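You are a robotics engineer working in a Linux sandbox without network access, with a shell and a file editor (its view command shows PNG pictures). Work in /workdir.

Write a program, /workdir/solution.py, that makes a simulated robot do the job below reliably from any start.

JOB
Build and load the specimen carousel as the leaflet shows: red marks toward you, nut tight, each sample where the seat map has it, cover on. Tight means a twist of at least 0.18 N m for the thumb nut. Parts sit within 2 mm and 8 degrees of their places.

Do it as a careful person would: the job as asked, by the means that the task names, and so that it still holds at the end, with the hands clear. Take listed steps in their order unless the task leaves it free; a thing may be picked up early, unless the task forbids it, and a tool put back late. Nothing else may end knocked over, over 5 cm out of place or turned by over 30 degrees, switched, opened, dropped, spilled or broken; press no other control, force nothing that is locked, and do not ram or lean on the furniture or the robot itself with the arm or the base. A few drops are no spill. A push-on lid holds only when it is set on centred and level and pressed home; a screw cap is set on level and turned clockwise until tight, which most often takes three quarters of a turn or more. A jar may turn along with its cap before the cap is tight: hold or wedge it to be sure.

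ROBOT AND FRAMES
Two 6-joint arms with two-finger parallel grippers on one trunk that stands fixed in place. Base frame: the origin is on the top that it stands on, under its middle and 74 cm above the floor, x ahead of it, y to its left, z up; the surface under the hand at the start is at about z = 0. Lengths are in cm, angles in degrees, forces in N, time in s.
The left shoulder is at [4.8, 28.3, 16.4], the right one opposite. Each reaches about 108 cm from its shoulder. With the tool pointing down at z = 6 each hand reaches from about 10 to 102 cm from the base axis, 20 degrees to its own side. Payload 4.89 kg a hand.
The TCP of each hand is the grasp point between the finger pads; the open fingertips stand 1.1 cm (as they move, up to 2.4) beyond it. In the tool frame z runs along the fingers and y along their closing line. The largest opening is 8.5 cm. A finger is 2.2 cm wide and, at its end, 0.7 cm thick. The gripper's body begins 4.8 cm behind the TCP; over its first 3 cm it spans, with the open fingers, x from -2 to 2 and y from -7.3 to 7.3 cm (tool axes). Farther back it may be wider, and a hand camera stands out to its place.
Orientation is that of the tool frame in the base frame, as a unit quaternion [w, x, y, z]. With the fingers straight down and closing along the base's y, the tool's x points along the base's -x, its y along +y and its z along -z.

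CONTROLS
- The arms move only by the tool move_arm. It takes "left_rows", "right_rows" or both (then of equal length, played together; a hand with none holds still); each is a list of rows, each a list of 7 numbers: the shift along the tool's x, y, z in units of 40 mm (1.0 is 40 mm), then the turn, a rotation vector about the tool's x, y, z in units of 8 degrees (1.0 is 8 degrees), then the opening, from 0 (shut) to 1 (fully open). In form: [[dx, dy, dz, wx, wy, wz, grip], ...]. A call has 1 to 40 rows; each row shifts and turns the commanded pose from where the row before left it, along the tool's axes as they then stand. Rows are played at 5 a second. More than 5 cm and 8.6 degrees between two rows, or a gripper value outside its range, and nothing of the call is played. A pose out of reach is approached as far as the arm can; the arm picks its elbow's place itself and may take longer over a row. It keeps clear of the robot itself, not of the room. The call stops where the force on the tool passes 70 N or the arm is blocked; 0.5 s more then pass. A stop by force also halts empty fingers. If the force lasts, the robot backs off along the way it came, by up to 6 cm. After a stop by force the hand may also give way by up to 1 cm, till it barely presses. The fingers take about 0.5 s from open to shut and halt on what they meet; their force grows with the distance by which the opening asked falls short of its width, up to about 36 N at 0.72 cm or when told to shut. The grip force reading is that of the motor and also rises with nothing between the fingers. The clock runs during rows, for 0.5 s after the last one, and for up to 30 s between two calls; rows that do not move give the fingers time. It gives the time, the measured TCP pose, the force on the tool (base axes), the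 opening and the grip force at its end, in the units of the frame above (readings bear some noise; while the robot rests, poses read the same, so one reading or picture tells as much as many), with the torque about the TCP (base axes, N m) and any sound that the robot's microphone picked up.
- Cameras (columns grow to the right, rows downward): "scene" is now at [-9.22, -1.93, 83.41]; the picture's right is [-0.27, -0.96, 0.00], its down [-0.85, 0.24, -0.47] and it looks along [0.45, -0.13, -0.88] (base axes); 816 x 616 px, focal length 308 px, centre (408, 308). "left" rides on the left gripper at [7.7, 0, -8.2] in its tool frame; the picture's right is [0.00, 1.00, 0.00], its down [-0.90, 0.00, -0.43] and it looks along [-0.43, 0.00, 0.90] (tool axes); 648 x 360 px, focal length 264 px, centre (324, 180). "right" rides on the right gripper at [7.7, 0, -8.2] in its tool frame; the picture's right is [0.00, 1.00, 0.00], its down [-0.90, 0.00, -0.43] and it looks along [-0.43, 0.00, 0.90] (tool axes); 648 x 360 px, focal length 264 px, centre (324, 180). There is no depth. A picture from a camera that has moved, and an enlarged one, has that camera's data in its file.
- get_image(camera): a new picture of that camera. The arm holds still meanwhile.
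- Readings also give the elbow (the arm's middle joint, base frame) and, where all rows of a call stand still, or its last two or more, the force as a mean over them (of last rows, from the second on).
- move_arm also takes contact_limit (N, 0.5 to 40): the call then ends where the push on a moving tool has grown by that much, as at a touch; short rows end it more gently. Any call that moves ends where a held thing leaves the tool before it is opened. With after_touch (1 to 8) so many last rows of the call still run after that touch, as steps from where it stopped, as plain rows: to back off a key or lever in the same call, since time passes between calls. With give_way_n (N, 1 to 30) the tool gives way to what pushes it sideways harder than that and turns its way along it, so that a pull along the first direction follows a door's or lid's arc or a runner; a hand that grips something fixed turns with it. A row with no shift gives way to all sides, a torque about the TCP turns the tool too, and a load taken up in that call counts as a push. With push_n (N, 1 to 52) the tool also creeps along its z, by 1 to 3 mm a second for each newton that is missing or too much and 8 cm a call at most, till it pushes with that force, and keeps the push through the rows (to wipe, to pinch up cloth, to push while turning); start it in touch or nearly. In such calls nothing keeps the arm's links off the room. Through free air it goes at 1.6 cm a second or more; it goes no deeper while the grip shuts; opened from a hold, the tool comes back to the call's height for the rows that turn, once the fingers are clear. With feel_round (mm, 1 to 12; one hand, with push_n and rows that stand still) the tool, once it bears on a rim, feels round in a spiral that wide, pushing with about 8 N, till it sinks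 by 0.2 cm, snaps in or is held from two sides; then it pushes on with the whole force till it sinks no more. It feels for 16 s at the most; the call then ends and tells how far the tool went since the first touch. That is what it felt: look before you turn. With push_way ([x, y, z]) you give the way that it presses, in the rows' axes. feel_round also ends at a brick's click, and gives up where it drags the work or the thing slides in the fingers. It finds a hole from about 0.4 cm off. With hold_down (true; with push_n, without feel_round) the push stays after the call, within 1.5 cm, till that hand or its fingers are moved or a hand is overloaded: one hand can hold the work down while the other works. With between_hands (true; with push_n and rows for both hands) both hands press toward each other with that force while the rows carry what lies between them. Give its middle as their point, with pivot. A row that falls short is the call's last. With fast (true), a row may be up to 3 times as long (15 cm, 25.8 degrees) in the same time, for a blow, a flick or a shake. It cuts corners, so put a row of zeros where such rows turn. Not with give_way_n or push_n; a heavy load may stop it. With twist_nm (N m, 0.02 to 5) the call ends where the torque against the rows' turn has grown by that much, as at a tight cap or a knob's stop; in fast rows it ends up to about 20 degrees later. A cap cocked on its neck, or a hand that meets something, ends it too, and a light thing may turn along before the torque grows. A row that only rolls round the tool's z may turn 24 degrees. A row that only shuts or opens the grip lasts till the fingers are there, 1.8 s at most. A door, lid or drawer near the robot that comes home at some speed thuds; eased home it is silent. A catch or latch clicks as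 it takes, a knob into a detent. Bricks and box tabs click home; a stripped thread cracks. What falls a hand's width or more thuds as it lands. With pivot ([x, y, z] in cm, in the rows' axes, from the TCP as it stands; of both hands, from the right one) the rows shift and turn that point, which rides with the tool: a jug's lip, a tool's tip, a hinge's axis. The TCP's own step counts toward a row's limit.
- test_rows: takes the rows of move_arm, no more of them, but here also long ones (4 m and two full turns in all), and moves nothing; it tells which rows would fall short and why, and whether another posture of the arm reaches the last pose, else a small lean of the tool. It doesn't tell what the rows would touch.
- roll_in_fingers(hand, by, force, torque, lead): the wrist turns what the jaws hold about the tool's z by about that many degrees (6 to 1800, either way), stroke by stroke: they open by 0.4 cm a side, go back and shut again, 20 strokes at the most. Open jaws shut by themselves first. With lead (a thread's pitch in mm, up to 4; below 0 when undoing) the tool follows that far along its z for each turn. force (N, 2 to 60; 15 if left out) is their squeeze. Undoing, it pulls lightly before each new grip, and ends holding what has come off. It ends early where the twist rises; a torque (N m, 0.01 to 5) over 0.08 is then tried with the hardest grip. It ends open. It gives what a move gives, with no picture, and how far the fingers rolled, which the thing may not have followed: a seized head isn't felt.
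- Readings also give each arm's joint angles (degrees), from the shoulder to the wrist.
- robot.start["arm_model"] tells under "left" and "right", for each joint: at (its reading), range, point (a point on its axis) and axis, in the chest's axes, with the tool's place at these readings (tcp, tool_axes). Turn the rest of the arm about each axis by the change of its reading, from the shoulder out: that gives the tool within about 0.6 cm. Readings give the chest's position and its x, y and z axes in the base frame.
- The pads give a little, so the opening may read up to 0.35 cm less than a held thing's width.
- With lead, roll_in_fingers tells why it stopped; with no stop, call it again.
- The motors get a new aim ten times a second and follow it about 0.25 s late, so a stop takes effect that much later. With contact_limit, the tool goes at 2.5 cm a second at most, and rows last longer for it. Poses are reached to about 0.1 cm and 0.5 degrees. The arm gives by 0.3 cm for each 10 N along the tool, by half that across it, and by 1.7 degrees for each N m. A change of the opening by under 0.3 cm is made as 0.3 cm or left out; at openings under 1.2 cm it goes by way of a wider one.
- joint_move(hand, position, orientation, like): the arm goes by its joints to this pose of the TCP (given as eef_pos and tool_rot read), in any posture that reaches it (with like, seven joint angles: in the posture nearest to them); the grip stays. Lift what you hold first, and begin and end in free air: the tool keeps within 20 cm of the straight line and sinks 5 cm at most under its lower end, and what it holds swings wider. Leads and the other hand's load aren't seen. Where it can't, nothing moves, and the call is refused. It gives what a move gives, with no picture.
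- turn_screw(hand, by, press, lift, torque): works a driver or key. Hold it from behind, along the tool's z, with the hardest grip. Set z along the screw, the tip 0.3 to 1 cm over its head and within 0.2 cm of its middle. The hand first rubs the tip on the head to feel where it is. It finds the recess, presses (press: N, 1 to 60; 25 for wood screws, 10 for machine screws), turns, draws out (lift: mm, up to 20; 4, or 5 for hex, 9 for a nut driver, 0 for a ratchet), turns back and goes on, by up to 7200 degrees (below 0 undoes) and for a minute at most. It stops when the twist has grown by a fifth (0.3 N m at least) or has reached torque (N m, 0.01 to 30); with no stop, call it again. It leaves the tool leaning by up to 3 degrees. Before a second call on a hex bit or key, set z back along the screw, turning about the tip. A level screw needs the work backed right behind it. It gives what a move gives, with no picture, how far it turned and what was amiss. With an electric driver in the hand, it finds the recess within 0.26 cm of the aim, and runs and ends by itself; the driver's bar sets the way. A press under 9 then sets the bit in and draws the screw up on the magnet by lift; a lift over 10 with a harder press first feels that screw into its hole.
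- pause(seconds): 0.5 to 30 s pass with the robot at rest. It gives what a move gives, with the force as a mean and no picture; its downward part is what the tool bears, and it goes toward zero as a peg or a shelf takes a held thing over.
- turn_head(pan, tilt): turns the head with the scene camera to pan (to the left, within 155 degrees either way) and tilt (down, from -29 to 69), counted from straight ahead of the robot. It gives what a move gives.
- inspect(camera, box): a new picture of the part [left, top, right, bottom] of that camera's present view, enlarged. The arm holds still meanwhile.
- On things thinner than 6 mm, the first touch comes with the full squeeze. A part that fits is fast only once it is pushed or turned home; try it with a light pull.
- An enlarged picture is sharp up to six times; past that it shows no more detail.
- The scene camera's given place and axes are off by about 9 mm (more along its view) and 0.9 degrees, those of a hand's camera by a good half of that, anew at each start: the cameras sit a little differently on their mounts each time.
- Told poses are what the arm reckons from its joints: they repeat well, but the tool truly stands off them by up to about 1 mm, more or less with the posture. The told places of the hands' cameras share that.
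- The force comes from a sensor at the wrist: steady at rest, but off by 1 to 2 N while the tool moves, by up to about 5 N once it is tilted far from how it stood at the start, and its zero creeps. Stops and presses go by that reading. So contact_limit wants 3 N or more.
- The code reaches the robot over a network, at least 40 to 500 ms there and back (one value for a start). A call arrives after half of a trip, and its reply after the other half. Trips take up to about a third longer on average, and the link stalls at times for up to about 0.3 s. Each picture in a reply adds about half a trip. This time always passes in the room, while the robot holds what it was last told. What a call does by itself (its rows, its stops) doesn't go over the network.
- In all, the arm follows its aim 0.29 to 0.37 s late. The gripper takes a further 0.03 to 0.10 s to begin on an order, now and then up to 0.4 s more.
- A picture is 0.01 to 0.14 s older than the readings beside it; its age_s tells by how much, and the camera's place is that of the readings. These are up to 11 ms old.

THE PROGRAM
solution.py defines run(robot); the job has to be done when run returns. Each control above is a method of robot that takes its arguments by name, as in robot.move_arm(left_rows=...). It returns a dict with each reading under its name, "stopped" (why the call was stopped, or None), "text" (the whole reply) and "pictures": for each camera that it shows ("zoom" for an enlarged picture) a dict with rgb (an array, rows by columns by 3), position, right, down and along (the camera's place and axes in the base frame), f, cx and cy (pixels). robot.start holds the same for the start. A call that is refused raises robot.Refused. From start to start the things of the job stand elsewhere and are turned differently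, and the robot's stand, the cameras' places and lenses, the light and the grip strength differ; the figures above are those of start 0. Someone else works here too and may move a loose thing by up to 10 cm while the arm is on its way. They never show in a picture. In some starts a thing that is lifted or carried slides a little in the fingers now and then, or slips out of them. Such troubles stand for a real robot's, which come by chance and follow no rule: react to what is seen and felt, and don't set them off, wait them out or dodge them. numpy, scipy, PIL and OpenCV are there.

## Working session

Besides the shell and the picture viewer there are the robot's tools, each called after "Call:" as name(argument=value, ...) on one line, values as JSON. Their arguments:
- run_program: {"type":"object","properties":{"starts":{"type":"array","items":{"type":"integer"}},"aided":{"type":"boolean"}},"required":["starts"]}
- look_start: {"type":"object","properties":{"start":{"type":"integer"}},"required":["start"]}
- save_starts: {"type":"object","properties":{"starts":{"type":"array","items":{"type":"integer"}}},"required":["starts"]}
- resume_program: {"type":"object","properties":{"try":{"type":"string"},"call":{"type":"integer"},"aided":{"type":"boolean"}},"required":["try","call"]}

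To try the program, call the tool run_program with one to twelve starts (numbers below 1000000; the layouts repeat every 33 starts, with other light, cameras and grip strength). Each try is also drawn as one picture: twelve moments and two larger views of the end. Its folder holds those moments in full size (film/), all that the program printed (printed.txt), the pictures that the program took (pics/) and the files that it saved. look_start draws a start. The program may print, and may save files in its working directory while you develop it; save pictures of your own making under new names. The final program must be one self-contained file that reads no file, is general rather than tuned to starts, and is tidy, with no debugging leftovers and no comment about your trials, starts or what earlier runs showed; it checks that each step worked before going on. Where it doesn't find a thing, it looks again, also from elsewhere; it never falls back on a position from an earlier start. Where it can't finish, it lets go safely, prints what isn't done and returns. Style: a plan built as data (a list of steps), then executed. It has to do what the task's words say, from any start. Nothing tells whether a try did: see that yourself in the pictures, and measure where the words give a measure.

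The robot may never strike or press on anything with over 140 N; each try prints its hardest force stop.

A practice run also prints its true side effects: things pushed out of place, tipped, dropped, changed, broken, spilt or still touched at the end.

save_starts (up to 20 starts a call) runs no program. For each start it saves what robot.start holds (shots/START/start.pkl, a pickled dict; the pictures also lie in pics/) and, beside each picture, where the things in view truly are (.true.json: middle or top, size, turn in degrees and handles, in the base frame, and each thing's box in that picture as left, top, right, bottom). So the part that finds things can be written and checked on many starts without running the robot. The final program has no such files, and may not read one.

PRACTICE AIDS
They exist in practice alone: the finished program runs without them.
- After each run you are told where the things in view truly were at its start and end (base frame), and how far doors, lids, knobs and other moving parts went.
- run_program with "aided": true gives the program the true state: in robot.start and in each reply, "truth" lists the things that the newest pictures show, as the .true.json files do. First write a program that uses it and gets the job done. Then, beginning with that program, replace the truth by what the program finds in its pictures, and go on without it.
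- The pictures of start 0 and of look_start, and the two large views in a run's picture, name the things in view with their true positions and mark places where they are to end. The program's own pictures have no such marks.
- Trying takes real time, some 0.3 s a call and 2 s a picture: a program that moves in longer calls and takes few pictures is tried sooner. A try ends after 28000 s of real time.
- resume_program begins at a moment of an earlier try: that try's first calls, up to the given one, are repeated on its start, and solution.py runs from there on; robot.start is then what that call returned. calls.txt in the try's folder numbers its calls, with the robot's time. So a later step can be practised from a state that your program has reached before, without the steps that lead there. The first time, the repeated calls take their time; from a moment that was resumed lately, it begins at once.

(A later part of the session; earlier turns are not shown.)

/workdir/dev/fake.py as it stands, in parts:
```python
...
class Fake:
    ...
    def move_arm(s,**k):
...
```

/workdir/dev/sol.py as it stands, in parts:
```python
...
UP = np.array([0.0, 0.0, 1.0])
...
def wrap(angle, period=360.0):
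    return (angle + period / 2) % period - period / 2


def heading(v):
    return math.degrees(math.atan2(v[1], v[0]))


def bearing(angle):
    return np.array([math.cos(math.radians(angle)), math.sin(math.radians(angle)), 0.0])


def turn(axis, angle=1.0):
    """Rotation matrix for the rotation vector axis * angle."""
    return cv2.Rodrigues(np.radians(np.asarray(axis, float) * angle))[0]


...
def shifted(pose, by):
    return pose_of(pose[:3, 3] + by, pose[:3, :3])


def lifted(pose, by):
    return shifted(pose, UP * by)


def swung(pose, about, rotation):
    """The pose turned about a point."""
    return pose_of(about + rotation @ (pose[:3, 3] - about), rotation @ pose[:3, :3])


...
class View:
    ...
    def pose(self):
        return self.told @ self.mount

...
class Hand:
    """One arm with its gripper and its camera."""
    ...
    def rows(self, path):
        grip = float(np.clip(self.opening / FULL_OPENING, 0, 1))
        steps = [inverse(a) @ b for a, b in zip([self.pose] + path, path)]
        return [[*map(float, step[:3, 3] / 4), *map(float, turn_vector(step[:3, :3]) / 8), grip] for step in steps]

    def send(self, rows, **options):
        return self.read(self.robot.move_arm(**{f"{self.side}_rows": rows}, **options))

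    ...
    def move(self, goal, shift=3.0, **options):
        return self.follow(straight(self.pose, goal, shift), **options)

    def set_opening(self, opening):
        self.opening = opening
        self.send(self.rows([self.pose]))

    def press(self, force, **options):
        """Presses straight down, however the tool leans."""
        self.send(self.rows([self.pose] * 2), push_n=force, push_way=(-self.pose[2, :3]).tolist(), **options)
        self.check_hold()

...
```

Call:
run_program(starts=[67,65], aided=true)

```text
start 67: the program ran to its end; ended at 305 s after 156 calls; force stops 0; side effects: none; picture: runs/036_start67/film.png
truly, at the start (base frame, cm): stage shuttle middle [41.7, -10.7, 2.8], turned 6.0 degrees; height sleeve middle [29.0, -27.3, 0.6], turned -5.0 degrees; stub turret middle [25.5, -38.7, 1.0], turned 14.0 degrees; beam current cup middle [36.2, 19.5, 1.0], turned -102.0 degrees; garnet sample middle [25.5, -22.4, 1.0], turned -138.0 degrees; alumina sample middle [40.9, 20.8, 1.0], turned 106.0 degrees; malachite sample middle [35.6, 28.8, 1.0], turned -59.0 degrees; sulphur sample middle [26.5, 9.5, 1.9], turned 177.0 degrees; graphite sample middle [38.3, -2.2, 1.0], turned 163.0 degrees; carnelian sample middle [43.6, -2.3, 1.0], turned 43.0 degrees; fluorite sample middle [27.2, -0.4, 1.0], turned -109.0 degrees; dust cover middle [40.0, 7.5, 2.7], turned -90.0 degrees; thumb nut middle [34.8, -21.5, 0.6], turned 72.0 degrees; leaflet middle [57.4, -19.5, 13.3], turned -90.0 degrees; seat map middle [57.5, 17.8, 12.8], turned -90.0 degrees; leaflet middle [78.6, -9.5, 13.3], turned 90.0 degrees
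truly, at the end (base frame, cm): stage shuttle middle [41.7, -10.7, 2.8], turned 6.0 degrees; height sleeve middle [29.0, -27.3, 0.6], turned -5.0 degrees; stub turret middle [25.5, -38.7, 1.0], turned 14.0 degrees; beam current cup middle [36.2, 19.5, 1.0], turned -102.0 degrees; garnet sample middle [25.5, -22.4, 1.0], turned -138.0 degrees; alumina sample middle [40.9, 20.8, 1.0], turned 106.0 degrees; malachite sample middle [35.6, 28.8, 1.0], turned -59.0 degrees; sulphur sample middle [26.6, 9.5, 1.9], turned 158.0 degrees; graphite sample middle [38.3, -2.2, 1.0], turned 163.0 degrees; rhodonite sample middle [17.0, -7.5, 1.0], turned -75.0 degrees; azurite sample middle [13.4, -12.9, 1.0], turned 82.0 degrees; carnelian sample middle [43.6, -2.3, 1.0], turned 43.0 degrees; fluorite sample middle [27.1, -2.2, 0.8], turned -83.0 degrees; dust cover middle [40.0, 7.5, 2.7], turned -90.0 degrees; thumb nut middle [34.8, -21.5, 0.6], turned 72.0 degrees; stub storage block middle [26.8, 12.1, 0.8], turned -103.0 degrees
[26.5   9.52  4.04] [0.5 0.1 0. ] 1.89 [-4.7, -3.0, 33.8] None
[26.5   9.52  4.09] [ 1.3  1.3 -7.9] 1.89 [-4.8, -2.8, 33.8] None
[26.45  9.52  4.51] [ -0.3   0.7 -13.7] 1.56 [-2.5, -0.7, 33.2] None
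[26.52  9.56  4.78] [ -0.6   2.7 -16.3] 1.56 [-4.5, 1.0, 38.0] None
[26.53  9.58  5.05] [  0.6   4.8 -16.5] 1.56 [-4.5, 1.8, 36.5] None
[26.51  9.57  5.32] [  2.7   7.1 -17.6] 1.56 [-3.4, 0.0, 37.5] None
[26.56  9.55  5.48] [  1.8   7.9 -16.9] 1.56 [-2.3, -0.9, 33.9] None
[26.53  9.56  5.74] [  2.9   9.9 -18. ] 1.6 [-2.8, -1.1, 36.8] None
[26.51  9.55  5.9 ] [  3.6  10.3 -18.4] 1.6 [-3.0, -1.1, 36.9] None
[284] the sulphur slipped out of the fingers
END cpu 111 t 288

start 65: the program ran to its end; ended at 176 s after 110 calls; force stops 0; side effects: none; picture: runs/036_start65/film.png
truly, at the start (base frame, cm): stage shuttle middle [35.9, -0.2, 2.8], turned -80.0 degrees; height sleeve middle [39.9, -15.7, 0.6], turned 106.0 degrees; stub turret middle [27.0, -33.1, 1.0], turned -154.0 degrees; beam current cup middle [44.5, -14.9, 1.0], turned -78.0 degrees; garnet sample middle [20.2, -14.2, 1.0], turned 97.0 degrees; alumina sample middle [28.4, 32.5, 1.0], turned 10.0 degrees; malachite sample middle [14.6, 22.7, 1.0], turned -13.0 degrees; sulphur sample middle [16.5, -3.0, 1.0], turned -58.0 degrees; graphite sample middle [43.3, -5.1, 1.0], turned -146.0 degrees; rhodonite sample middle [20.4, 9.9, 1.9], turned -26.0 degrees; azurite sample middle [9.8, -9.8, 1.0], turned -37.0 degrees; carnelian sample middle [8.7, 21.4, 1.0], turned 10.0 degrees; fluorite sample middle [10.4, 2.7, 1.0], turned 88.0 degrees; dust cover middle [38.8, 16.6, 2.7], turned -6.0 degrees; thumb nut middle [40.8, -20.8, 0.6], turned 153.0 degrees; leaflet middle [57.3, -15.7, 13.3], turned -89.0 degrees
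truly, at the end (base frame, cm): stage shuttle middle [35.9, -0.2, 2.8], turned -80.0 degrees; beam current cup middle [44.5, -14.9, 1.0], turned -78.0 degrees; garnet sample middle [20.2, -14.2, 1.0], turned 97.0 degrees; alumina sample middle [28.4, 32.5, 1.0], turned 10.0 degrees; malachite sample middle [7.5, 16.7, 0.9], turned -121.0 degrees; sulphur sample middle [16.5, -3.0, 1.0], turned -58.0 degrees; rhodonite sample middle [22.2, 13.9, 2.0], turned 9.0 degrees; azurite sample middle [9.8, -9.8, 1.0], turned -37.0 degrees; carnelian sample middle [7.6, 20.5, 0.8], turned -75.0 degrees; fluorite sample middle [10.4, 2.7, 1.0], turned 88.0 degrees; dust cover middle [38.8, 16.6, 2.7], turned -6.0 degrees; stub storage block middle [21.8, 20.4, 0.8], turned -55.0 degrees; seat map middle [57.5, 19.6, 12.8], turned -91.0 degrees
[20.39 10.03  4.02] [ 0.1  0.  -0.1] 1.86 [-1.6, -1.2, 34.9] None
[20.38 10.02  4.02] [  3.2   4.9 -11.1] 1.86 [-1.6, -1.1, 35.3] None
[20.42 10.01  4.15] [  3.    5.8 -20.4] 1.86 [-1.8, -0.6, 36.8] None
[20.43 10.01  4.78] [  5.2   9.  -22.5] 1.86 [-3.0, -0.1, 37.3] None
[20.4  10.03  5.04] [  4.6   6.2 -21.6] 1.86 [-2.4, -0.2, 36.1] None
[20.4  10.01  5.2 ] [  3.1   6.3 -22.2] 1.86 [-1.9, 0.2, 37.1] None
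[20.32 10.    5.47] [  4.6   7.  -22.7] 1.86 [-2.0, 1.0, 36.9] None
[20.41  9.99  5.77] [  2.2   5.5 -22.5] 1.86 [-2.3, 0.6, 37.0] None
[20.38 10.03  5.81] [  1.2   2.2 -21.2] 1.86 [-2.6, 0.2, 35.9] None
[156] the rack doesn't show where it should
[160] the rhodonite slipped out of the fingers
END cpu 82 t 164
```

```bash
cd /workdir
cat runs/036_start65/log.txt | cut -c1-140 | sed -n 4,14p; sed -n 80,104p runs/036_start65/calls.txt | tr '\n' ';'; echo; cat runs/036_start67/log.txt | cut -c1-140 | sed -n 4,10p; tail -28 runs/036_start67/calls.txt | tr '\n' ';'
```

```text
[124] examine v028_erhodonite d [0.02 0.13 0.  ] r [ 0. -0.  0.] ag 0.84 tilt 0 rhod:0.4 carn:3.3
[135] PRESS 35 {'hold_down': True} [ 0.06  0.03 -0.43] [-6.   1.1 27.2]
[156] hold v029_hrhodonite tool-frame d [-0.18 -0.05  0.72] r [-4.7  4.9 37.2] ag 0.84 w 1.22
[156] measure v030_mrack NONE
[156] ## Setback: the rack doesn't show where it should
[160] STOP right stopped in row 1 (right hand): the held thing left the tool; the commanded pose is now the measured one w 0.0
[160] ## Setback: the rhodonite slipped out of the fingers
[161] explore ['rack', 'rhodonite'] [24.  15.1  0.9]
[164] found [('rack', [52.7, 18.8, 0.9], 0), ('rhodonite', [7.6, 16.7, 1.1], 112)]
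80 137.3 s move_arm;81 138.8 s move_arm;82 139.6 s move_arm;83 140.5 s move_arm;84 141.3 s move_arm;85 142.3 s move_arm;86 143.1 s move_arm;87 144.0 s move_arm;88 144.9 s move_arm;89 145.7 s move_arm;90 146.7 s move_arm;91 148.7 s move_arm;92 149.0 s test_rows;93 153.8 s move_arm;94 154.0 s test_rows;95 156.1 s move_arm;96 156.1 s inspect;97 156.6 s inspect;98 157.1 s test_rows;99 159.2 s move_arm;100 159.6 s move_arm;101 160.7 s move_arm;102 161.4 s test_rows;103 164.2 s move_arm;104 164.3 s get_image;
[251] examine v043_esulphur d [ 0.13  0.01 -0.  ] r [-0.  -0.  -0.4] ag 0.87 tilt 0 sulp:0.2 alum:5.2
[262] PRESS 35 {'hold_down': True} [ 0.03  0.   -0.47] [-5.  -0.6 26.3]
[276] STOP left stopped in row 3 (left hand): the held thing left the tool; the commanded pose is now the measured one w 2.0
[284] ## Setback: the sulphur slipped out of the fingers
[285] explore ['sulphur'] [23.6  2.8  6.8]
[288] found [('sulphur', [26.6, 9.5, 1.9], 0)]
129 261.6 s move_arm;130 264.3 s move_arm;131 265.5 s move_arm;132 266.5 s move_arm;133 267.4 s move_arm;134 269.1 s move_arm;135 270.0 s move_arm;136 271.0 s move_arm;137 271.9 s move_arm;138 272.9 s move_arm;139 273.8 s move_arm;140 274.8 s move_arm;141 276.3 s move_arm;142 276.7 s test_rows;143 281.6 s move_arm;144 281.9 s test_rows;145 284.0 s move_arm;146 285.2 s move_arm;147 285.9 s test_rows;148 288.1 s move_arm;149 288.3 s get_image;150 289.7 s inspect;151 292.1 s inspect;152 294.7 s inspect;153 297.3 s inspect;154 300.0 s inspect;155 302.4 s inspect;156 304.7 s inspect;
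```

```bash
cd /workdir; cat > solution.py <<'E'
import numpy as np
def T(r):
    t=r.get('truth'); t=t.get('things') if isinstance(t,dict) else t
    return [(x['centre'],x['yaw'],x.get('tilt')) for x in t or () if x['name'].startswith(('rhodo','stub stor'))]
def run(robot):
    def P(r): print(r['time_s'],r['right_eef_pos'],r['right_wrist_force'],r['right_ft_torque'][2],r['right_width'],r['left_wrist_force'][2],(r['stopped'] or '')[:40],T(robot.get_image(camera='right')))
    P(robot.pause(seconds=.5))
    for i in range(6):
        s=1 if i%2==0 else -1
        P(robot.move_arm(right_rows=[[0,0,0,0,0,s*1.0,0]]*(5 if i==0 else 10),push_n=10,push_way=[0,0,-1]))
E
```

```text
(no output)
```

Call:
resume_program(try="036_start65", call=81, aided=true)

```text
start 65: the program ran to its end; ended at 155 s after 14 calls; force stops 0; side effects: sc store is still touched; picture: runs/037_start65/film.png
truly, at the start (base frame, cm): stage shuttle middle [35.9, -0.2, 2.8], turned -80.0 degrees; height sleeve middle [39.9, -15.7, 0.6], turned 106.0 degrees; stub turret middle [27.0, -33.1, 1.0], turned -154.0 degrees; beam current cup middle [44.5, -14.9, 1.0], turned -78.0 degrees; garnet sample middle [20.2, -14.2, 1.0], turned 97.0 degrees; alumina sample middle [28.4, 32.5, 1.0], turned 10.0 degrees; malachite sample middle [14.6, 22.7, 1.0], turned -13.0 degrees; sulphur sample middle [16.5, -3.0, 1.0], turned -58.0 degrees; graphite sample middle [43.3, -5.1, 1.0], turned -146.0 degrees; rhodonite sample middle [20.4, 9.9, 1.9], turned -26.0 degrees; azurite sample middle [9.8, -9.8, 1.0], turned -37.0 degrees; carnelian sample middle [8.7, 21.4, 1.0], turned 10.0 degrees; fluorite sample middle [10.4, 2.7, 1.0], turned 88.0 degrees; dust cover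 middle [38.8, 16.6, 2.7], turned -6.0 degrees; thumb nut middle [40.8, -20.8, 0.6], turned 153.0 degrees; leaflet middle [57.3, -15.7, 13.3], turned -89.0 degrees
truly, at the end (base frame, cm): height sleeve middle [39.9, -15.7, 0.6], turned 106.0 degrees; beam current cup middle [44.5, -14.9, 1.0], turned -78.0 degrees; garnet sample middle [20.2, -14.2, 1.0], turned 97.0 degrees; malachite sample middle [14.6, 22.7, 1.0], turned -13.0 degrees; sulphur sample middle [16.5, -3.0, 1.0], turned -58.0 degrees; graphite sample middle [43.3, -5.1, 1.0], turned -146.0 degrees; rhodonite sample middle [20.6, 9.9, 1.9], turned 11.0 degrees; azurite sample middle [9.8, -9.8, 1.0], turned -37.0 degrees; carnelian sample middle [8.7, 21.4, 1.0], turned 10.0 degrees; fluorite sample middle [10.4, 2.7, 1.0], turned 88.0 degrees; dust cover middle [38.8, 16.6, 2.7], turned -6.0 degrees; thumb nut middle [40.8, -20.8, 0.6], turned 153.0 degrees; stub storage block middle [24.2, 15.2, 0.8], turned -93.0 degrees; seat map middle [57.5, 19.6, 12.8], turned -91.0 degrees; leaflet middle [57.3, -15.7, 13.3], turned -89.0 degrees
139.8 [20.41, 10.02, 4.04] [-0.1, -0.1, 2.9] -0.04 1.86 35.2  [([20.4, 10.0, 1.9], -32.0, 0), ([24.1, 15.3, 0.8], -94.0, 0)]
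141.6 [20.45, 10.0, 4.45] [-0.3, 0.8, -3.3] 0.01 1.22 35.3  [([20.4, 10.0, 1.9], -31.0, 1), ([24.1, 15.3, 0.8], -94.0, 0)]
144.3 [20.48, 9.96, 4.64] [1.0, -1.3, -6.7] -0.27 1.18 38.8  [([20.6, 9.9, 1.9], 49.0, 1), ([24.2, 15.3, 0.8], -93.0, 0)]
147.2 [20.47, 10.02, 4.93] [2.0, 2.7, -8.8] 0.0 1.18 34.9  [([20.5, 9.9, 1.9], -31.0, 1), ([24.2, 15.2, 0.8], -93.0, 0)]
149.4 [20.51, 10.07, 5.81] [-1.1, -0.1, -0.4] 0.01 0.0 35.0 stopped in row 8 (right hand): the held  [([20.6, 9.9, 1.9], 10.0, 1), ([24.2, 15.2, 0.8], -93.0, 0)]
152.2 [20.46, 10.03, 9.17] [-0.5, -0.3, -0.7] 0.02 0.0 34.8  [([20.6, 9.9, 1.9], 11.0, 1), ([24.2, 15.2, 0.8], -93.0, 0)]
154.9 [20.44, 10.0, 12.49] [-0.3, -0.2, -0.4] 0.0 0.0 34.6  [([20.6, 9.9, 1.9], 11.0, 0), ([24.2, 15.2, 0.8], -93.0, 0)]
```

```bash
cd /workdir; cat > solution.py <<'E'
import numpy as np
def T(r):
    t=r.get('truth'); t=t.get('things') if isinstance(t,dict) else t
    return [(x['centre'],x['foot_top_z'],x['yaw'],x.get('tilt')) for x in t or () if x['name'].startswith(('rhodo',))]
def run(robot):
    def P(r,pic=True): print(r['time_s'],r['right_eef_pos'],r['right_wrist_force'],r['right_ft_torque'][2],r['right_width'],r['left_wrist_force'][2],(r['stopped'] or '')[:40],T(robot.get_image(camera='right')) if pic else ''); return r
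    def mv(*rows,**k): return robot.move_arm(right_rows=list(rows),**k)
    def up(d,g): return [0,0,-d/4,0,0,0,g]
    r=mv(up(0,.3)); r=mv(up(.45,.3)); r=P(mv(up(0,0)))
    roll=lambda a,n:[[0,0,0,0,0,a,0]]*n
    for i in range(4): P(mv(*roll(1.5,1)),False)
    for i in range(4): P(mv(*roll(-1.5,1)),False)
    for i in range(7):
        r=mv(up(0,.3)); r=mv(up(-.5,.3),up(-.5,.3),contact_limit=5) if 0 else mv(up(4.45-r['right_eef_pos'][2],.3)); mv(up(0,0)); r=P(mv(up(.3,0)),False)
        r=P(mv(*(roll(2.5,2)+roll(-2.5,4)+roll(2.5,2))*5))
E
```

```text
(no output)
```

Call:
resume_program(try="036_start65", call=81, aided=true)

```text
start 65: the program ran to its end; ended at 237 s after 54 calls; force stops 0; side effects: sc store is still touched; sc rhodonite is still touched; picture: runs/038_start65/film.png
truly, at the start (base frame, cm): stage shuttle middle [35.9, -0.2, 2.8], turned -80.0 degrees; height sleeve middle [39.9, -15.7, 0.6], turned 106.0 degrees; stub turret middle [27.0, -33.1, 1.0], turned -154.0 degrees; beam current cup middle [44.5, -14.9, 1.0], turned -78.0 degrees; garnet sample middle [20.2, -14.2, 1.0], turned 97.0 degrees; alumina sample middle [28.4, 32.5, 1.0], turned 10.0 degrees; malachite sample middle [14.6, 22.7, 1.0], turned -13.0 degrees; sulphur sample middle [16.5, -3.0, 1.0], turned -58.0 degrees; graphite sample middle [43.3, -5.1, 1.0], turned -146.0 degrees; rhodonite sample middle [20.4, 9.9, 1.9], turned -26.0 degrees; azurite sample middle [9.8, -9.8, 1.0], turned -37.0 degrees; carnelian sample middle [8.7, 21.4, 1.0], turned 10.0 degrees; fluorite sample middle [10.4, 2.7, 1.0], turned 88.0 degrees; dust cover middle [38.8, 16.6, 2.7], turned -6.0 degrees; thumb nut middle [40.8, -20.8, 0.6], turned 153.0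 degrees; leaflet middle [57.3, -15.7, 13.3], turned -89.0 degrees
truly, at the end (base frame, cm): stage shuttle middle [35.9, -0.2, 2.8], turned -80.0 degrees; height sleeve middle [39.9, -15.7, 0.6], turned 106.0 degrees; stub turret middle [27.0, -33.1, 1.0], turned -154.0 degrees; beam current cup middle [44.5, -14.9, 1.0], turned -78.0 degrees; garnet sample middle [20.2, -14.2, 1.0], turned 97.0 degrees; malachite sample middle [14.6, 22.7, 1.0], turned -13.0 degrees; sulphur sample middle [16.5, -3.0, 1.0], turned -58.0 degrees; graphite sample middle [43.3, -5.1, 1.0], turned -146.0 degrees; rhodonite sample middle [20.7, 9.7, 1.9], turned 11.0 degrees; azurite sample middle [9.8, -9.8, 1.0], turned -37.0 degrees; carnelian sample middle [8.7, 21.4, 1.0], turned 10.0 degrees; fluorite sample middle [10.4, 2.7, 1.0], turned 88.0 degrees; dust cover middle [38.8, 16.6, 2.7], turned -6.0 degrees; thumb nut middle [40.8, -20.8, 0.6], turned 153.0 degrees; stub storage block middle [24.3, 15.1, 0.8], turned -93.0 degrees; seat map middle [57.5, 19.6, 12.8], turned -91.0 degrees
141.7 [20.4, 10.04, 4.43] [-0.2, 0.2, 0.4] -0.12 1.63 35.2  [([20.4, 10.0, 1.9], [0.8, 2.9], -36.0, 0)]
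142.7 [20.41, 10.04, 4.43] [0.4, 0.2, -0.5] -0.22 1.6 35.1  
143.6 [20.41, 10.03, 4.43] [1.2, 2.0, -0.3] -0.34 1.37 35.0  
144.4 [20.42, 10.03, 4.44] [1.6, 1.8, -0.2] 0.24 1.18 34.9  
145.3 [20.41, 10.02, 4.44] [0.1, 0.1, -0.2] 0.34 1.22 35.1  
146.2 [20.41, 10.03, 4.44] [-0.6, 0.1, 0.4] 0.22 1.18 35.3  
147.1 [20.41, 10.02, 4.44] [-0.4, 0.1, -0.7] -0.07 1.22 35.2  
147.9 [20.4, 10.02, 4.44] [-0.4, 0.1, -0.5] 0.32 1.22 35.2  
148.8 [20.41, 10.03, 4.44] [-0.3, 0.5, -0.2] 0.24 1.18 35.1  
152.6 [20.43, 10.01, 4.45] [0.5, 0.1, -8.1] 0.19 1.18 36.4  
161.2 [20.41, 9.99, 4.71] [-0.2, 0.6, 0.0] 0.21 1.22 34.7  [([20.5, 10.0, 1.9], [0.8, 2.9], 11.0, 0)]
165.2 [20.41, 10.0, 4.48] [1.0, 2.5, -9.3] 0.24 1.22 34.5  
173.8 [20.39, 9.94, 4.68] [-0.2, 0.0, -2.9] 0.21 1.18 34.6  [([20.6, 9.9, 1.9], [0.8, 2.9], 10.0, 0)]
177.8 [20.41, 9.96, 4.49] [0.1, 0.8, -5.9] 0.21 1.18 34.4  
186.4 [20.41, 9.97, 4.62] [0.7, 0.1, -4.0] 0.2 1.18 34.5  [([20.6, 9.8, 1.9], [0.8, 2.9], 10.0, 0)]
190.7 [20.39, 9.94, 4.55] [0.2, 1.9, -8.9] 0.25 1.22 35.0  
199.4 [20.42, 9.96, 4.87] [-1.4, -1.5, -0.1] 0.17 1.18 34.6  [([20.6, 9.8, 1.9], [0.9, 2.9], 10.0, 0)]
203.3 [20.42, 9.92, 4.49] [0.1, 1.6, -5.8] 0.23 1.22 34.9  
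212.0 [20.41, 9.96, 4.6] [-0.9, -1.4, -2.8] 0.33 1.18 34.8  [([20.7, 9.8, 1.9], [0.8, 2.9], 10.0, 0)]
215.9 [20.39, 9.96, 4.48] [0.5, 0.8, -8.6] 0.17 1.18 34.5  
224.5 [20.38, 9.94, 4.71] [0.2, -1.6, -0.3] 0.18 1.18 34.8  [([20.7, 9.7, 1.9], [0.8, 2.9], 10.0, 0)]
228.4 [20.38, 9.93, 4.52] [-0.2, 0.4, -5.5] 0.26 1.22 34.5  
237.1 [20.38, 9.92, 4.81] [1.1, -2.6, 0.6] 0.37 1.22 34.8  [([20.7, 9.7, 1.9], [0.8, 2.9], 11.0, 1)]
```

```bash
cd /workdir; cat > solution.py <<'E'
import numpy as np
def T(r):
    t=r.get('truth'); t=t.get('things') if isinstance(t,dict) else t
    return [(x['centre'],x['foot_top_z'],x['yaw'],x.get('tilt')) for x in t or () if x['name'].startswith(('rhodo',))]
def run(robot):
    def P(r,pic=True): print(r['right_eef_pos'][2],r['right_wrist_force'][2],r['right_ft_torque'][2],r['right_width'],r['left_wrist_force'][2],(r['stopped'] or '')[:40],T(robot.get_image(camera='right')) if pic else '',end='\n' if pic else '| '); return r
    def mv(*rows,**k): return robot.move_arm(right_rows=list(rows),**k)
    def up(d,g): return [0,0,-d/4,0,0,0,g]
    roll=lambda a,n:[[0,0,0,0,0,a,0]]*n
    r=mv(up(0,.3)); r=mv(up(.45,.3)); mv(up(0,0)); r=mv(*roll(2.5,3))
    for i in range(14):
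        s=-1 if i%2==0 else 1
        r=mv(up(0,.25)); r=mv(up(4.42-r['right_eef_pos'][2],.25)); mv(up(0,0)); mv(*roll(s*2,1)); r=P(mv(up(.55,0),up(0,0)),False)
        r=P(mv(*roll(s*2.5,5)))
E
```

```text
(no output)
```

Call:
resume_program(try="036_start65", call=81, aided=true)

```text
start 65: the program ran to its end; ended at 243 s after 102 calls; force stops 0; side effects: sc store is still touched; sc rhodonite is still touched; picture: runs/039_start65/film.png
truly, at the start (base frame, cm): stage shuttle middle [35.9, -0.2, 2.8], turned -80.0 degrees; height sleeve middle [39.9, -15.7, 0.6], turned 106.0 degrees; stub turret middle [27.0, -33.1, 1.0], turned -154.0 degrees; beam current cup middle [44.5, -14.9, 1.0], turned -78.0 degrees; garnet sample middle [20.2, -14.2, 1.0], turned 97.0 degrees; alumina sample middle [28.4, 32.5, 1.0], turned 10.0 degrees; malachite sample middle [14.6, 22.7, 1.0], turned -13.0 degrees; sulphur sample middle [16.5, -3.0, 1.0], turned -58.0 degrees; graphite sample middle [43.3, -5.1, 1.0], turned -146.0 degrees; rhodonite sample middle [20.4, 9.9, 1.9], turned -26.0 degrees; azurite sample middle [9.8, -9.8, 1.0], turned -37.0 degrees; carnelian sample middle [8.7, 21.4, 1.0], turned 10.0 degrees; fluorite sample middle [10.4, 2.7, 1.0], turned 88.0 degrees; dust cover middle [38.8, 16.6, 2.7], turned -6.0 degrees; thumb nut middle [40.8, -20.8, 0.6], turned 153.0 degrees; leaflet middle [57.3, -15.7, 13.3], turned -89.0 degrees
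truly, at the end (base frame, cm): stage shuttle middle [35.9, -0.2, 2.8], turned -80.0 degrees; height sleeve middle [39.9, -15.7, 0.6], turned 106.0 degrees; stub turret middle [27.0, -33.1, 1.0], turned -154.0 degrees; beam current cup middle [44.5, -14.9, 1.0], turned -78.0 degrees; garnet sample middle [20.2, -14.2, 1.0], turned 97.0 degrees; malachite sample middle [14.6, 22.7, 1.0], turned -13.0 degrees; sulphur sample middle [16.5, -3.0, 1.0], turned -58.0 degrees; graphite sample middle [43.3, -5.1, 1.0], turned -146.0 degrees; rhodonite sample middle [20.3, 9.7, 1.9], turned -134.0 degrees; azurite sample middle [9.8, -9.8, 1.0], turned -37.0 degrees; carnelian sample middle [8.7, 21.4, 1.0], turned 10.0 degrees; fluorite sample middle [10.4, 2.7, 1.0], turned 88.0 degrees; dust cover middle [38.8, 16.6, 2.7], turned -6.0 degrees; thumb nut middle [40.8, -20.8, 0.6], turned 153.0 degrees; stub storage block middle [24.0, 15.0, 0.8], turned -94.0 degrees; seat map middle [57.5, 19.6, 12.8], turned -91.0 degrees
4.45 -12.5 -0.21 1.18 35.3  | 4.64 -7.5 0.2 1.22 38.9  [([20.5, 9.9, 1.9], [0.8, 2.9], 66.0, 1)]
4.85 -11.5 -0.29 1.22 35.4  | 5.31 0.2 0.03 0.0 33.3 stopped in row 4 (right hand): the held  [([20.6, 9.9, 1.9], [0.8, 2.9], 10.0, 1)]
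4.54 -10.5 0.14 1.22 35.1  | 4.7 -1.4 -0.15 1.18 35.2 stopped in row 5 (left hand): the held t [([20.5, 9.9, 1.9], [0.8, 2.9], 90.0, 1)]
4.46 -13.1 -0.14 1.18 35.1  | 4.73 -9.7 0.18 1.18 34.2  [([20.5, 9.8, 1.9], [0.8, 2.9], -25.0, 1)]
5.71 1.8 -0.01 0.0 35.0  | 5.29 0.1 0.02 0.0 34.5 stopped in row 1 (right hand): the held  [([20.6, 9.7, 1.9], [0.9, 2.9], 1.0, 0)]
4.55 -9.9 0.18 1.18 33.6  | 4.79 -5.4 -0.09 1.22 36.9  [([20.4, 9.8, 1.9], [0.8, 2.9], -125.0, 1)]
4.73 -8.7 -0.08 1.22 38.4  | 5.05 -3.1 0.11 1.18 35.1  [([20.5, 9.8, 1.9], [0.8, 2.9], -9.0, 1)]
4.51 -11.2 -0.04 1.18 33.8  | 4.77 -8.4 -0.05 1.22 35.5  [([20.4, 9.8, 1.9], [0.8, 2.9], -124.0, 1)]
4.75 -9.0 0.0 1.18 32.1  | 5.01 -3.5 0.1 1.18 34.7  [([20.6, 9.7, 1.9], [0.8, 2.9], -8.0, 1)]
4.49 -11.4 0.16 1.18 34.9  | 4.76 -5.1 -0.04 1.22 35.5  [([20.3, 9.8, 1.9], [0.8, 2.9], -124.0, 1)]
4.71 -12.3 -0.19 1.22 33.9  | 5.3 1.1 0.03 0.0 33.6 stopped in row 5 (right hand): the held  [([20.4, 9.7, 1.9], [0.8, 2.9], -70.0, 0)]
4.43 -13.6 -0.23 1.63 33.6  | 4.9 -3.5 -0.3 1.22 31.8  [([20.3, 9.8, 1.9], [0.8, 2.9], -134.0, 1)]
4.66 -4.9 0.09 1.18 33.7  | 4.85 -5.8 -0.19 1.22 32.6  [([20.6, 9.6, 1.9], [0.8, 2.9], -19.0, 1)]
4.54 -12.9 -0.14 1.22 33.9  | 4.97 -2.6 -0.1 1.18 35.3  [([20.3, 9.7, 1.9], [0.8, 2.9], -134.0, 1)]
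```

```bash
cd /workdir; cat > solution.py <<'E'
import sys; sys.path.insert(0,'/workdir/dev')
from aid import *
def T(r):
    t=r.get('truth'); t=t.get('things') if isinstance(t,dict) else t
    return [(x['centre'],x['yaw'],x.get('tilt')) for x in t or () if x['name'].startswith(('rhodo','stub stor'))]
def run(robot):
    def P(r,pic=True): print(r['right_eef_pos'][2],r['right_wrist_force'],r['right_width'],r['left_wrist_force'][2],(r['stopped'] or '')[:40],T(robot.get_image(camera='right')) if pic else '',end='\n' if pic else '| '); return r
    def mv(*rows,**k): return robot.move_arm(right_rows=list(rows),**k)
    def up(d,g): return [0,0,-d/4,0,0,0,g]
    L=Hand(robot,'left'); L.opening=1.3; print(L.pose[:3,3])
    L.move(lifted(L.pose,1.6)); print(L.pose[:3,3],L.force)
    print(L.move(shifted(L.pose,np.array([-2.6,-2.2,0])),.5,contact_limit=8),L.pose[:3,3],L.stopped)
    L.press(52,hold_down=True); L.press(52,hold_down=True); print(L.pose[:3,3],L.force)
    for i in range(9):
        r=P(mv(up(.22,0),up(0,0),up(0,0)))
        if r['right_width']<.5: break
E
```

```text
(no output)
```

Call:
resume_program(try="036_start65", call=81, aided=true)

```text
start 65: the program ran to its end; ended at 156 s after 21 calls; force stops 0; side effects: sc store is still touched; picture: runs/040_start65/film.png
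truly, at the start (base frame, cm): stage shuttle middle [35.9, -0.2, 2.8], turned -80.0 degrees; height sleeve middle [39.9, -15.7, 0.6], turned 106.0 degrees; stub turret middle [27.0, -33.1, 1.0], turned -154.0 degrees; beam current cup middle [44.5, -14.9, 1.0], turned -78.0 degrees; garnet sample middle [20.2, -14.2, 1.0], turned 97.0 degrees; alumina sample middle [28.4, 32.5, 1.0], turned 10.0 degrees; malachite sample middle [14.6, 22.7, 1.0], turned -13.0 degrees; sulphur sample middle [16.5, -3.0, 1.0], turned -58.0 degrees; graphite sample middle [43.3, -5.1, 1.0], turned -146.0 degrees; rhodonite sample middle [20.4, 9.9, 1.9], turned -26.0 degrees; azurite sample middle [9.8, -9.8, 1.0], turned -37.0 degrees; carnelian sample middle [8.7, 21.4, 1.0], turned 10.0 degrees; fluorite sample middle [10.4, 2.7, 1.0], turned 88.0 degrees; dust cover middle [38.8, 16.6, 2.7], turned -6.0 degrees; thumb nut middle [40.8, -20.8, 0.6], turned 153.0 degrees; leaflet middle [57.3, -15.7, 13.3], turned -89.0 degrees
truly, at the end (base frame, cm): stage shuttle middle [35.9, -0.2, 2.8], turned -80.0 degrees; height sleeve middle [39.9, -15.7, 0.6], turned 106.0 degrees; stub turret middle [27.0, -33.1, 1.0], turned -154.0 degrees; beam current cup middle [44.5, -14.9, 1.0], turned -78.0 degrees; garnet sample middle [20.2, -14.2, 1.0], turned 97.0 degrees; malachite sample middle [14.6, 22.7, 1.0], turned -13.0 degrees; sulphur sample middle [16.5, -3.0, 1.0], turned -58.0 degrees; graphite sample middle [43.3, -5.1, 1.0], turned -146.0 degrees; rhodonite sample middle [20.6, 10.0, 2.0], turned -27.0 degrees; azurite sample middle [9.8, -9.8, 1.0], turned -37.0 degrees; carnelian sample middle [8.7, 21.4, 1.0], turned 10.0 degrees; fluorite sample middle [10.4, 2.7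, 1.0], turned 88.0 degrees; dust cover middle [38.8, 16.6, 2.7], turned -6.0 degrees; thumb nut middle [40.8, -20.8, 0.6], turned 153.0 degrees; stub storage block middle [24.2, 15.3, 0.8], turned -93.0 degrees; seat map middle [57.5, 19.6, 12.8], turned -91.0 degrees
[25.05 19.42  4.16]
[24.76 19.36  4.82] [ 0.3  1.1 -2.6]
True [22.18 17.17  4.78] None
[22.26 17.19  4.17] [-8.6  0.8 49.6]
4.04 [0.2, 1.3, -6.3] 1.86 53.1  [([20.4, 10.0, 1.9], -32.0, 0), ([24.1, 15.3, 0.8], -94.0, 0)]
4.05 [0.5, 0.8, -12.7] 1.86 53.0  [([20.4, 10.0, 1.9], -32.0, 0), ([24.1, 15.3, 0.8], -94.0, 0)]
4.07 [0.3, 1.0, -19.1] 1.86 53.3  [([20.4, 10.0, 1.9], -32.0, 0), ([24.1, 15.3, 0.8], -94.0, 0)]
4.09 [1.2, 1.7, -24.3] 1.86 53.0  [([20.5, 10.0, 1.9], -32.0, 0), ([24.1, 15.3, 0.8], -94.0, 0)]
4.64 [2.1, 2.3, -16.5] 1.63 52.4  [([20.5, 10.0, 1.9], -35.0, 1), ([24.2, 15.3, 0.8], -94.0, 0)]
4.71 [2.2, 2.8, -19.3] 1.63 52.6  [([20.5, 10.0, 2.0], -35.0, 2), ([24.2, 15.3, 0.8], -94.0, 0)]
4.8 [1.5, 2.2, -23.6] 1.63 52.7  [([20.5, 10.0, 2.0], -35.0, 1), ([24.2, 15.3, 0.8], -94.0, 0)]
5.83 [0.0, 0.1, -0.1] 0.0 52.7 stopped in row 3 (right hand): the held  [([20.6, 10.0, 2.0], -35.0, 2), ([24.2, 15.3, 0.8], -93.0, 0)]
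```

```bash
cd /workdir; cat > solution.py <<'E'
import sys; sys.path.insert(0,'/workdir/dev')
from aid import *
def T(r):
    t=r.get('truth'); t=t.get('things') if isinstance(t,dict) else t
    return [(x['centre'],x['yaw'],x.get('tilt')) for x in t or () if x['name'].startswith(('rhodo','stub stor'))]
def run(robot):
    L=Hand(robot,'left'); R=Hand(robot,'right'); L.opening=1.3
    def P(): print(R.pose[:3,3],R.force,R.width,(R.stopped or '')[:30],T(robot.get_image(camera='right')))
    L.press(52,hold_down=True); L.press(52,hold_down=True)
    R.set_opening(3); R.move(lifted(R.pose,.45)); a=heading(R.pose[:2,1]); print(a)
    R.move(swung(R.pose,R.pose[:3,3],turn(UP,wrap(41-a,180)))); R.set_opening(0); P()
    for s,n in ((1,9),(-1,16)):
      for i in range(n):
        R.send(R.rows([shifted(R.pose,s*.13*bearing(41))])+R.rows([R.pose]*2)); 
        if i%2==0: P()
E
```

```text
(no output)
```

Call:
resume_program(try="036_start65", call=81, aided=true)

```text
start 65: the program ran to its end; ended at 179 s after 47 calls; force stops 0; side effects: sc store is still touched; sc rhodonite is still touched; picture: runs/041_start65/film.png
truly, at the start (base frame, cm): stage shuttle middle [35.9, -0.2, 2.8], turned -80.0 degrees; height sleeve middle [39.9, -15.7, 0.6], turned 106.0 degrees; stub turret middle [27.0, -33.1, 1.0], turned -154.0 degrees; beam current cup middle [44.5, -14.9, 1.0], turned -78.0 degrees; garnet sample middle [20.2, -14.2, 1.0], turned 97.0 degrees; alumina sample middle [28.4, 32.5, 1.0], turned 10.0 degrees; malachite sample middle [14.6, 22.7, 1.0], turned -13.0 degrees; sulphur sample middle [16.5, -3.0, 1.0], turned -58.0 degrees; graphite sample middle [43.3, -5.1, 1.0], turned -146.0 degrees; rhodonite sample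 middle [20.4, 9.9, 1.9], turned -26.0 degrees; azurite sample middle [9.8, -9.8, 1.0], turned -37.0 degrees; carnelian sample middle [8.7, 21.4, 1.0], turned 10.0 degrees; fluorite sample middle [10.4, 2.7, 1.0], turned 88.0 degrees; dust cover middle [38.8, 16.6, 2.7], turned -6.0 degrees; thumb nut middle [40.8, -20.8, 0.6], turned 153.0 degrees; leaflet middle [57.3, -15.7, 13.3], turned -89.0 degrees
truly, at the end (base frame, cm): stage shuttle middle [35.9, -0.2, 2.8], turned -80.0 degrees; height sleeve middle [39.9, -15.7, 0.6], turned 106.0 degrees; stub turret middle [27.0, -33.1, 1.0], turned -154.0 degrees; beam current cup middle [44.5, -14.9, 1.0], turned -78.0 degrees; garnet sample middle [20.2, -14.2, 1.0], turned 97.0 degrees; malachite sample middle [14.6, 22.7, 1.0], turned -13.0 degrees; sulphur sample middle [16.5, -3.0, 1.0], turned -58.0 degrees; graphite sample middle [43.3, -5.1, 1.0], turned -146.0 degrees; rhodonite sample middle [19.9, 9.8, 1.9], turned -2.0 degrees; azurite sample middle [9.8, -9.8, 1.0], turned -37.0 degrees; carnelian sample middle [8.7, 21.4, 1.0], turned 10.0 degrees; fluorite sample middle [10.4, 2.7, 1.0], turned 88.0 degrees; dust cover middle [38.8, 16.6, 2.7], turned -6.0 degrees; thumb nut middle [40.8, -20.8, 0.6], turned 153.0 degrees; stub storage block middle [23.7, 15.1, 0.8], turned -94.0 degrees; seat map middle [57.5, 19.6, 12.8], turned -91.0 degrees
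-125.63787096500612
[20.43 10.03  4.47] [0.6 1.5 0. ] 1.48  [([20.4, 10.0, 1.9], -25.0, 0), ([24.0, 15.4, 0.8], -93.0, 0)]
[20.44 10.03  4.46] [-0.8  0.3  2.6] 1.48  [([20.4, 10.0, 1.9], -25.0, 0), ([24.0, 15.4, 0.8], -93.0, 0)]
[20.47 10.07  4.46] [-6.  -6.1  5. ] 1.52  [([20.5, 10.1, 1.9], -24.0, 0), ([24.0, 15.4, 0.8], -93.0, 0)]
[20.56 10.11  4.49] [-10.9  -8.8   6. ] 1.52  [([20.5, 10.1, 1.9], -24.0, 1), ([24.1, 15.4, 0.8], -93.0, 0)]
[20.64 10.17  4.49] [-11.2 -13.2   6.6] 1.48  [([20.6, 10.1, 1.9], -24.0, 1), ([24.1, 15.4, 0.8], -93.0, 0)]
[20.97 10.43  4.42] [ -8.7 -10.8   2.9] 1.22  [([21.1, 10.3, 1.9], -3.0, 1), ([24.4, 15.6, 0.8], -91.0, 0)]
[20.97 10.43  4.42] [-5.4 -7.1  1.4] 1.22  [([21.1, 10.3, 1.9], -3.0, 1), ([24.4, 15.6, 0.8], -91.0, 0)]
[20.97 10.42  4.42] [-2.1 -2.6  0. ] 1.22  [([21.1, 10.3, 1.9], -3.0, 0), ([24.4, 15.6, 0.8], -91.0, 0)]
[20.93 10.39  4.42] [ 4.8  2.1 -0.4] 1.22  [([21.1, 10.3, 1.9], -3.0, 0), ([24.4, 15.6, 0.8], -91.0, 0)]
[20.78 10.26  4.44] [ 5.4  3.2 -0.2] 1.22  [([20.9, 10.2, 1.9], -2.0, 1), ([24.3, 15.5, 0.8], -92.0, 0)]
[20.67 10.16  4.44] [ 8.1  4.2 -0.1] 1.22  [([20.8, 10.1, 1.9], -3.0, 1), ([24.2, 15.4, 0.8], -92.0, 0)]
[20.5  10.06  4.57] [6.  7.5 1.6] 1.22  [([20.6, 10.0, 1.9], -3.0, 1), ([24.1, 15.4, 0.8], -92.0, 0)]
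[20.2   9.79  4.58] [2.9 1.8 5.6] 1.22  [([20.2, 9.9, 1.9], -3.0, 1), ([23.8, 15.2, 0.8], -93.0, 0)]
[20.04  9.59  4.64] [5.  6.9 0. ] 1.22  [([19.9, 9.8, 1.9], -3.0, 1), ([23.7, 15.1, 0.8], -94.0, 0)]
```

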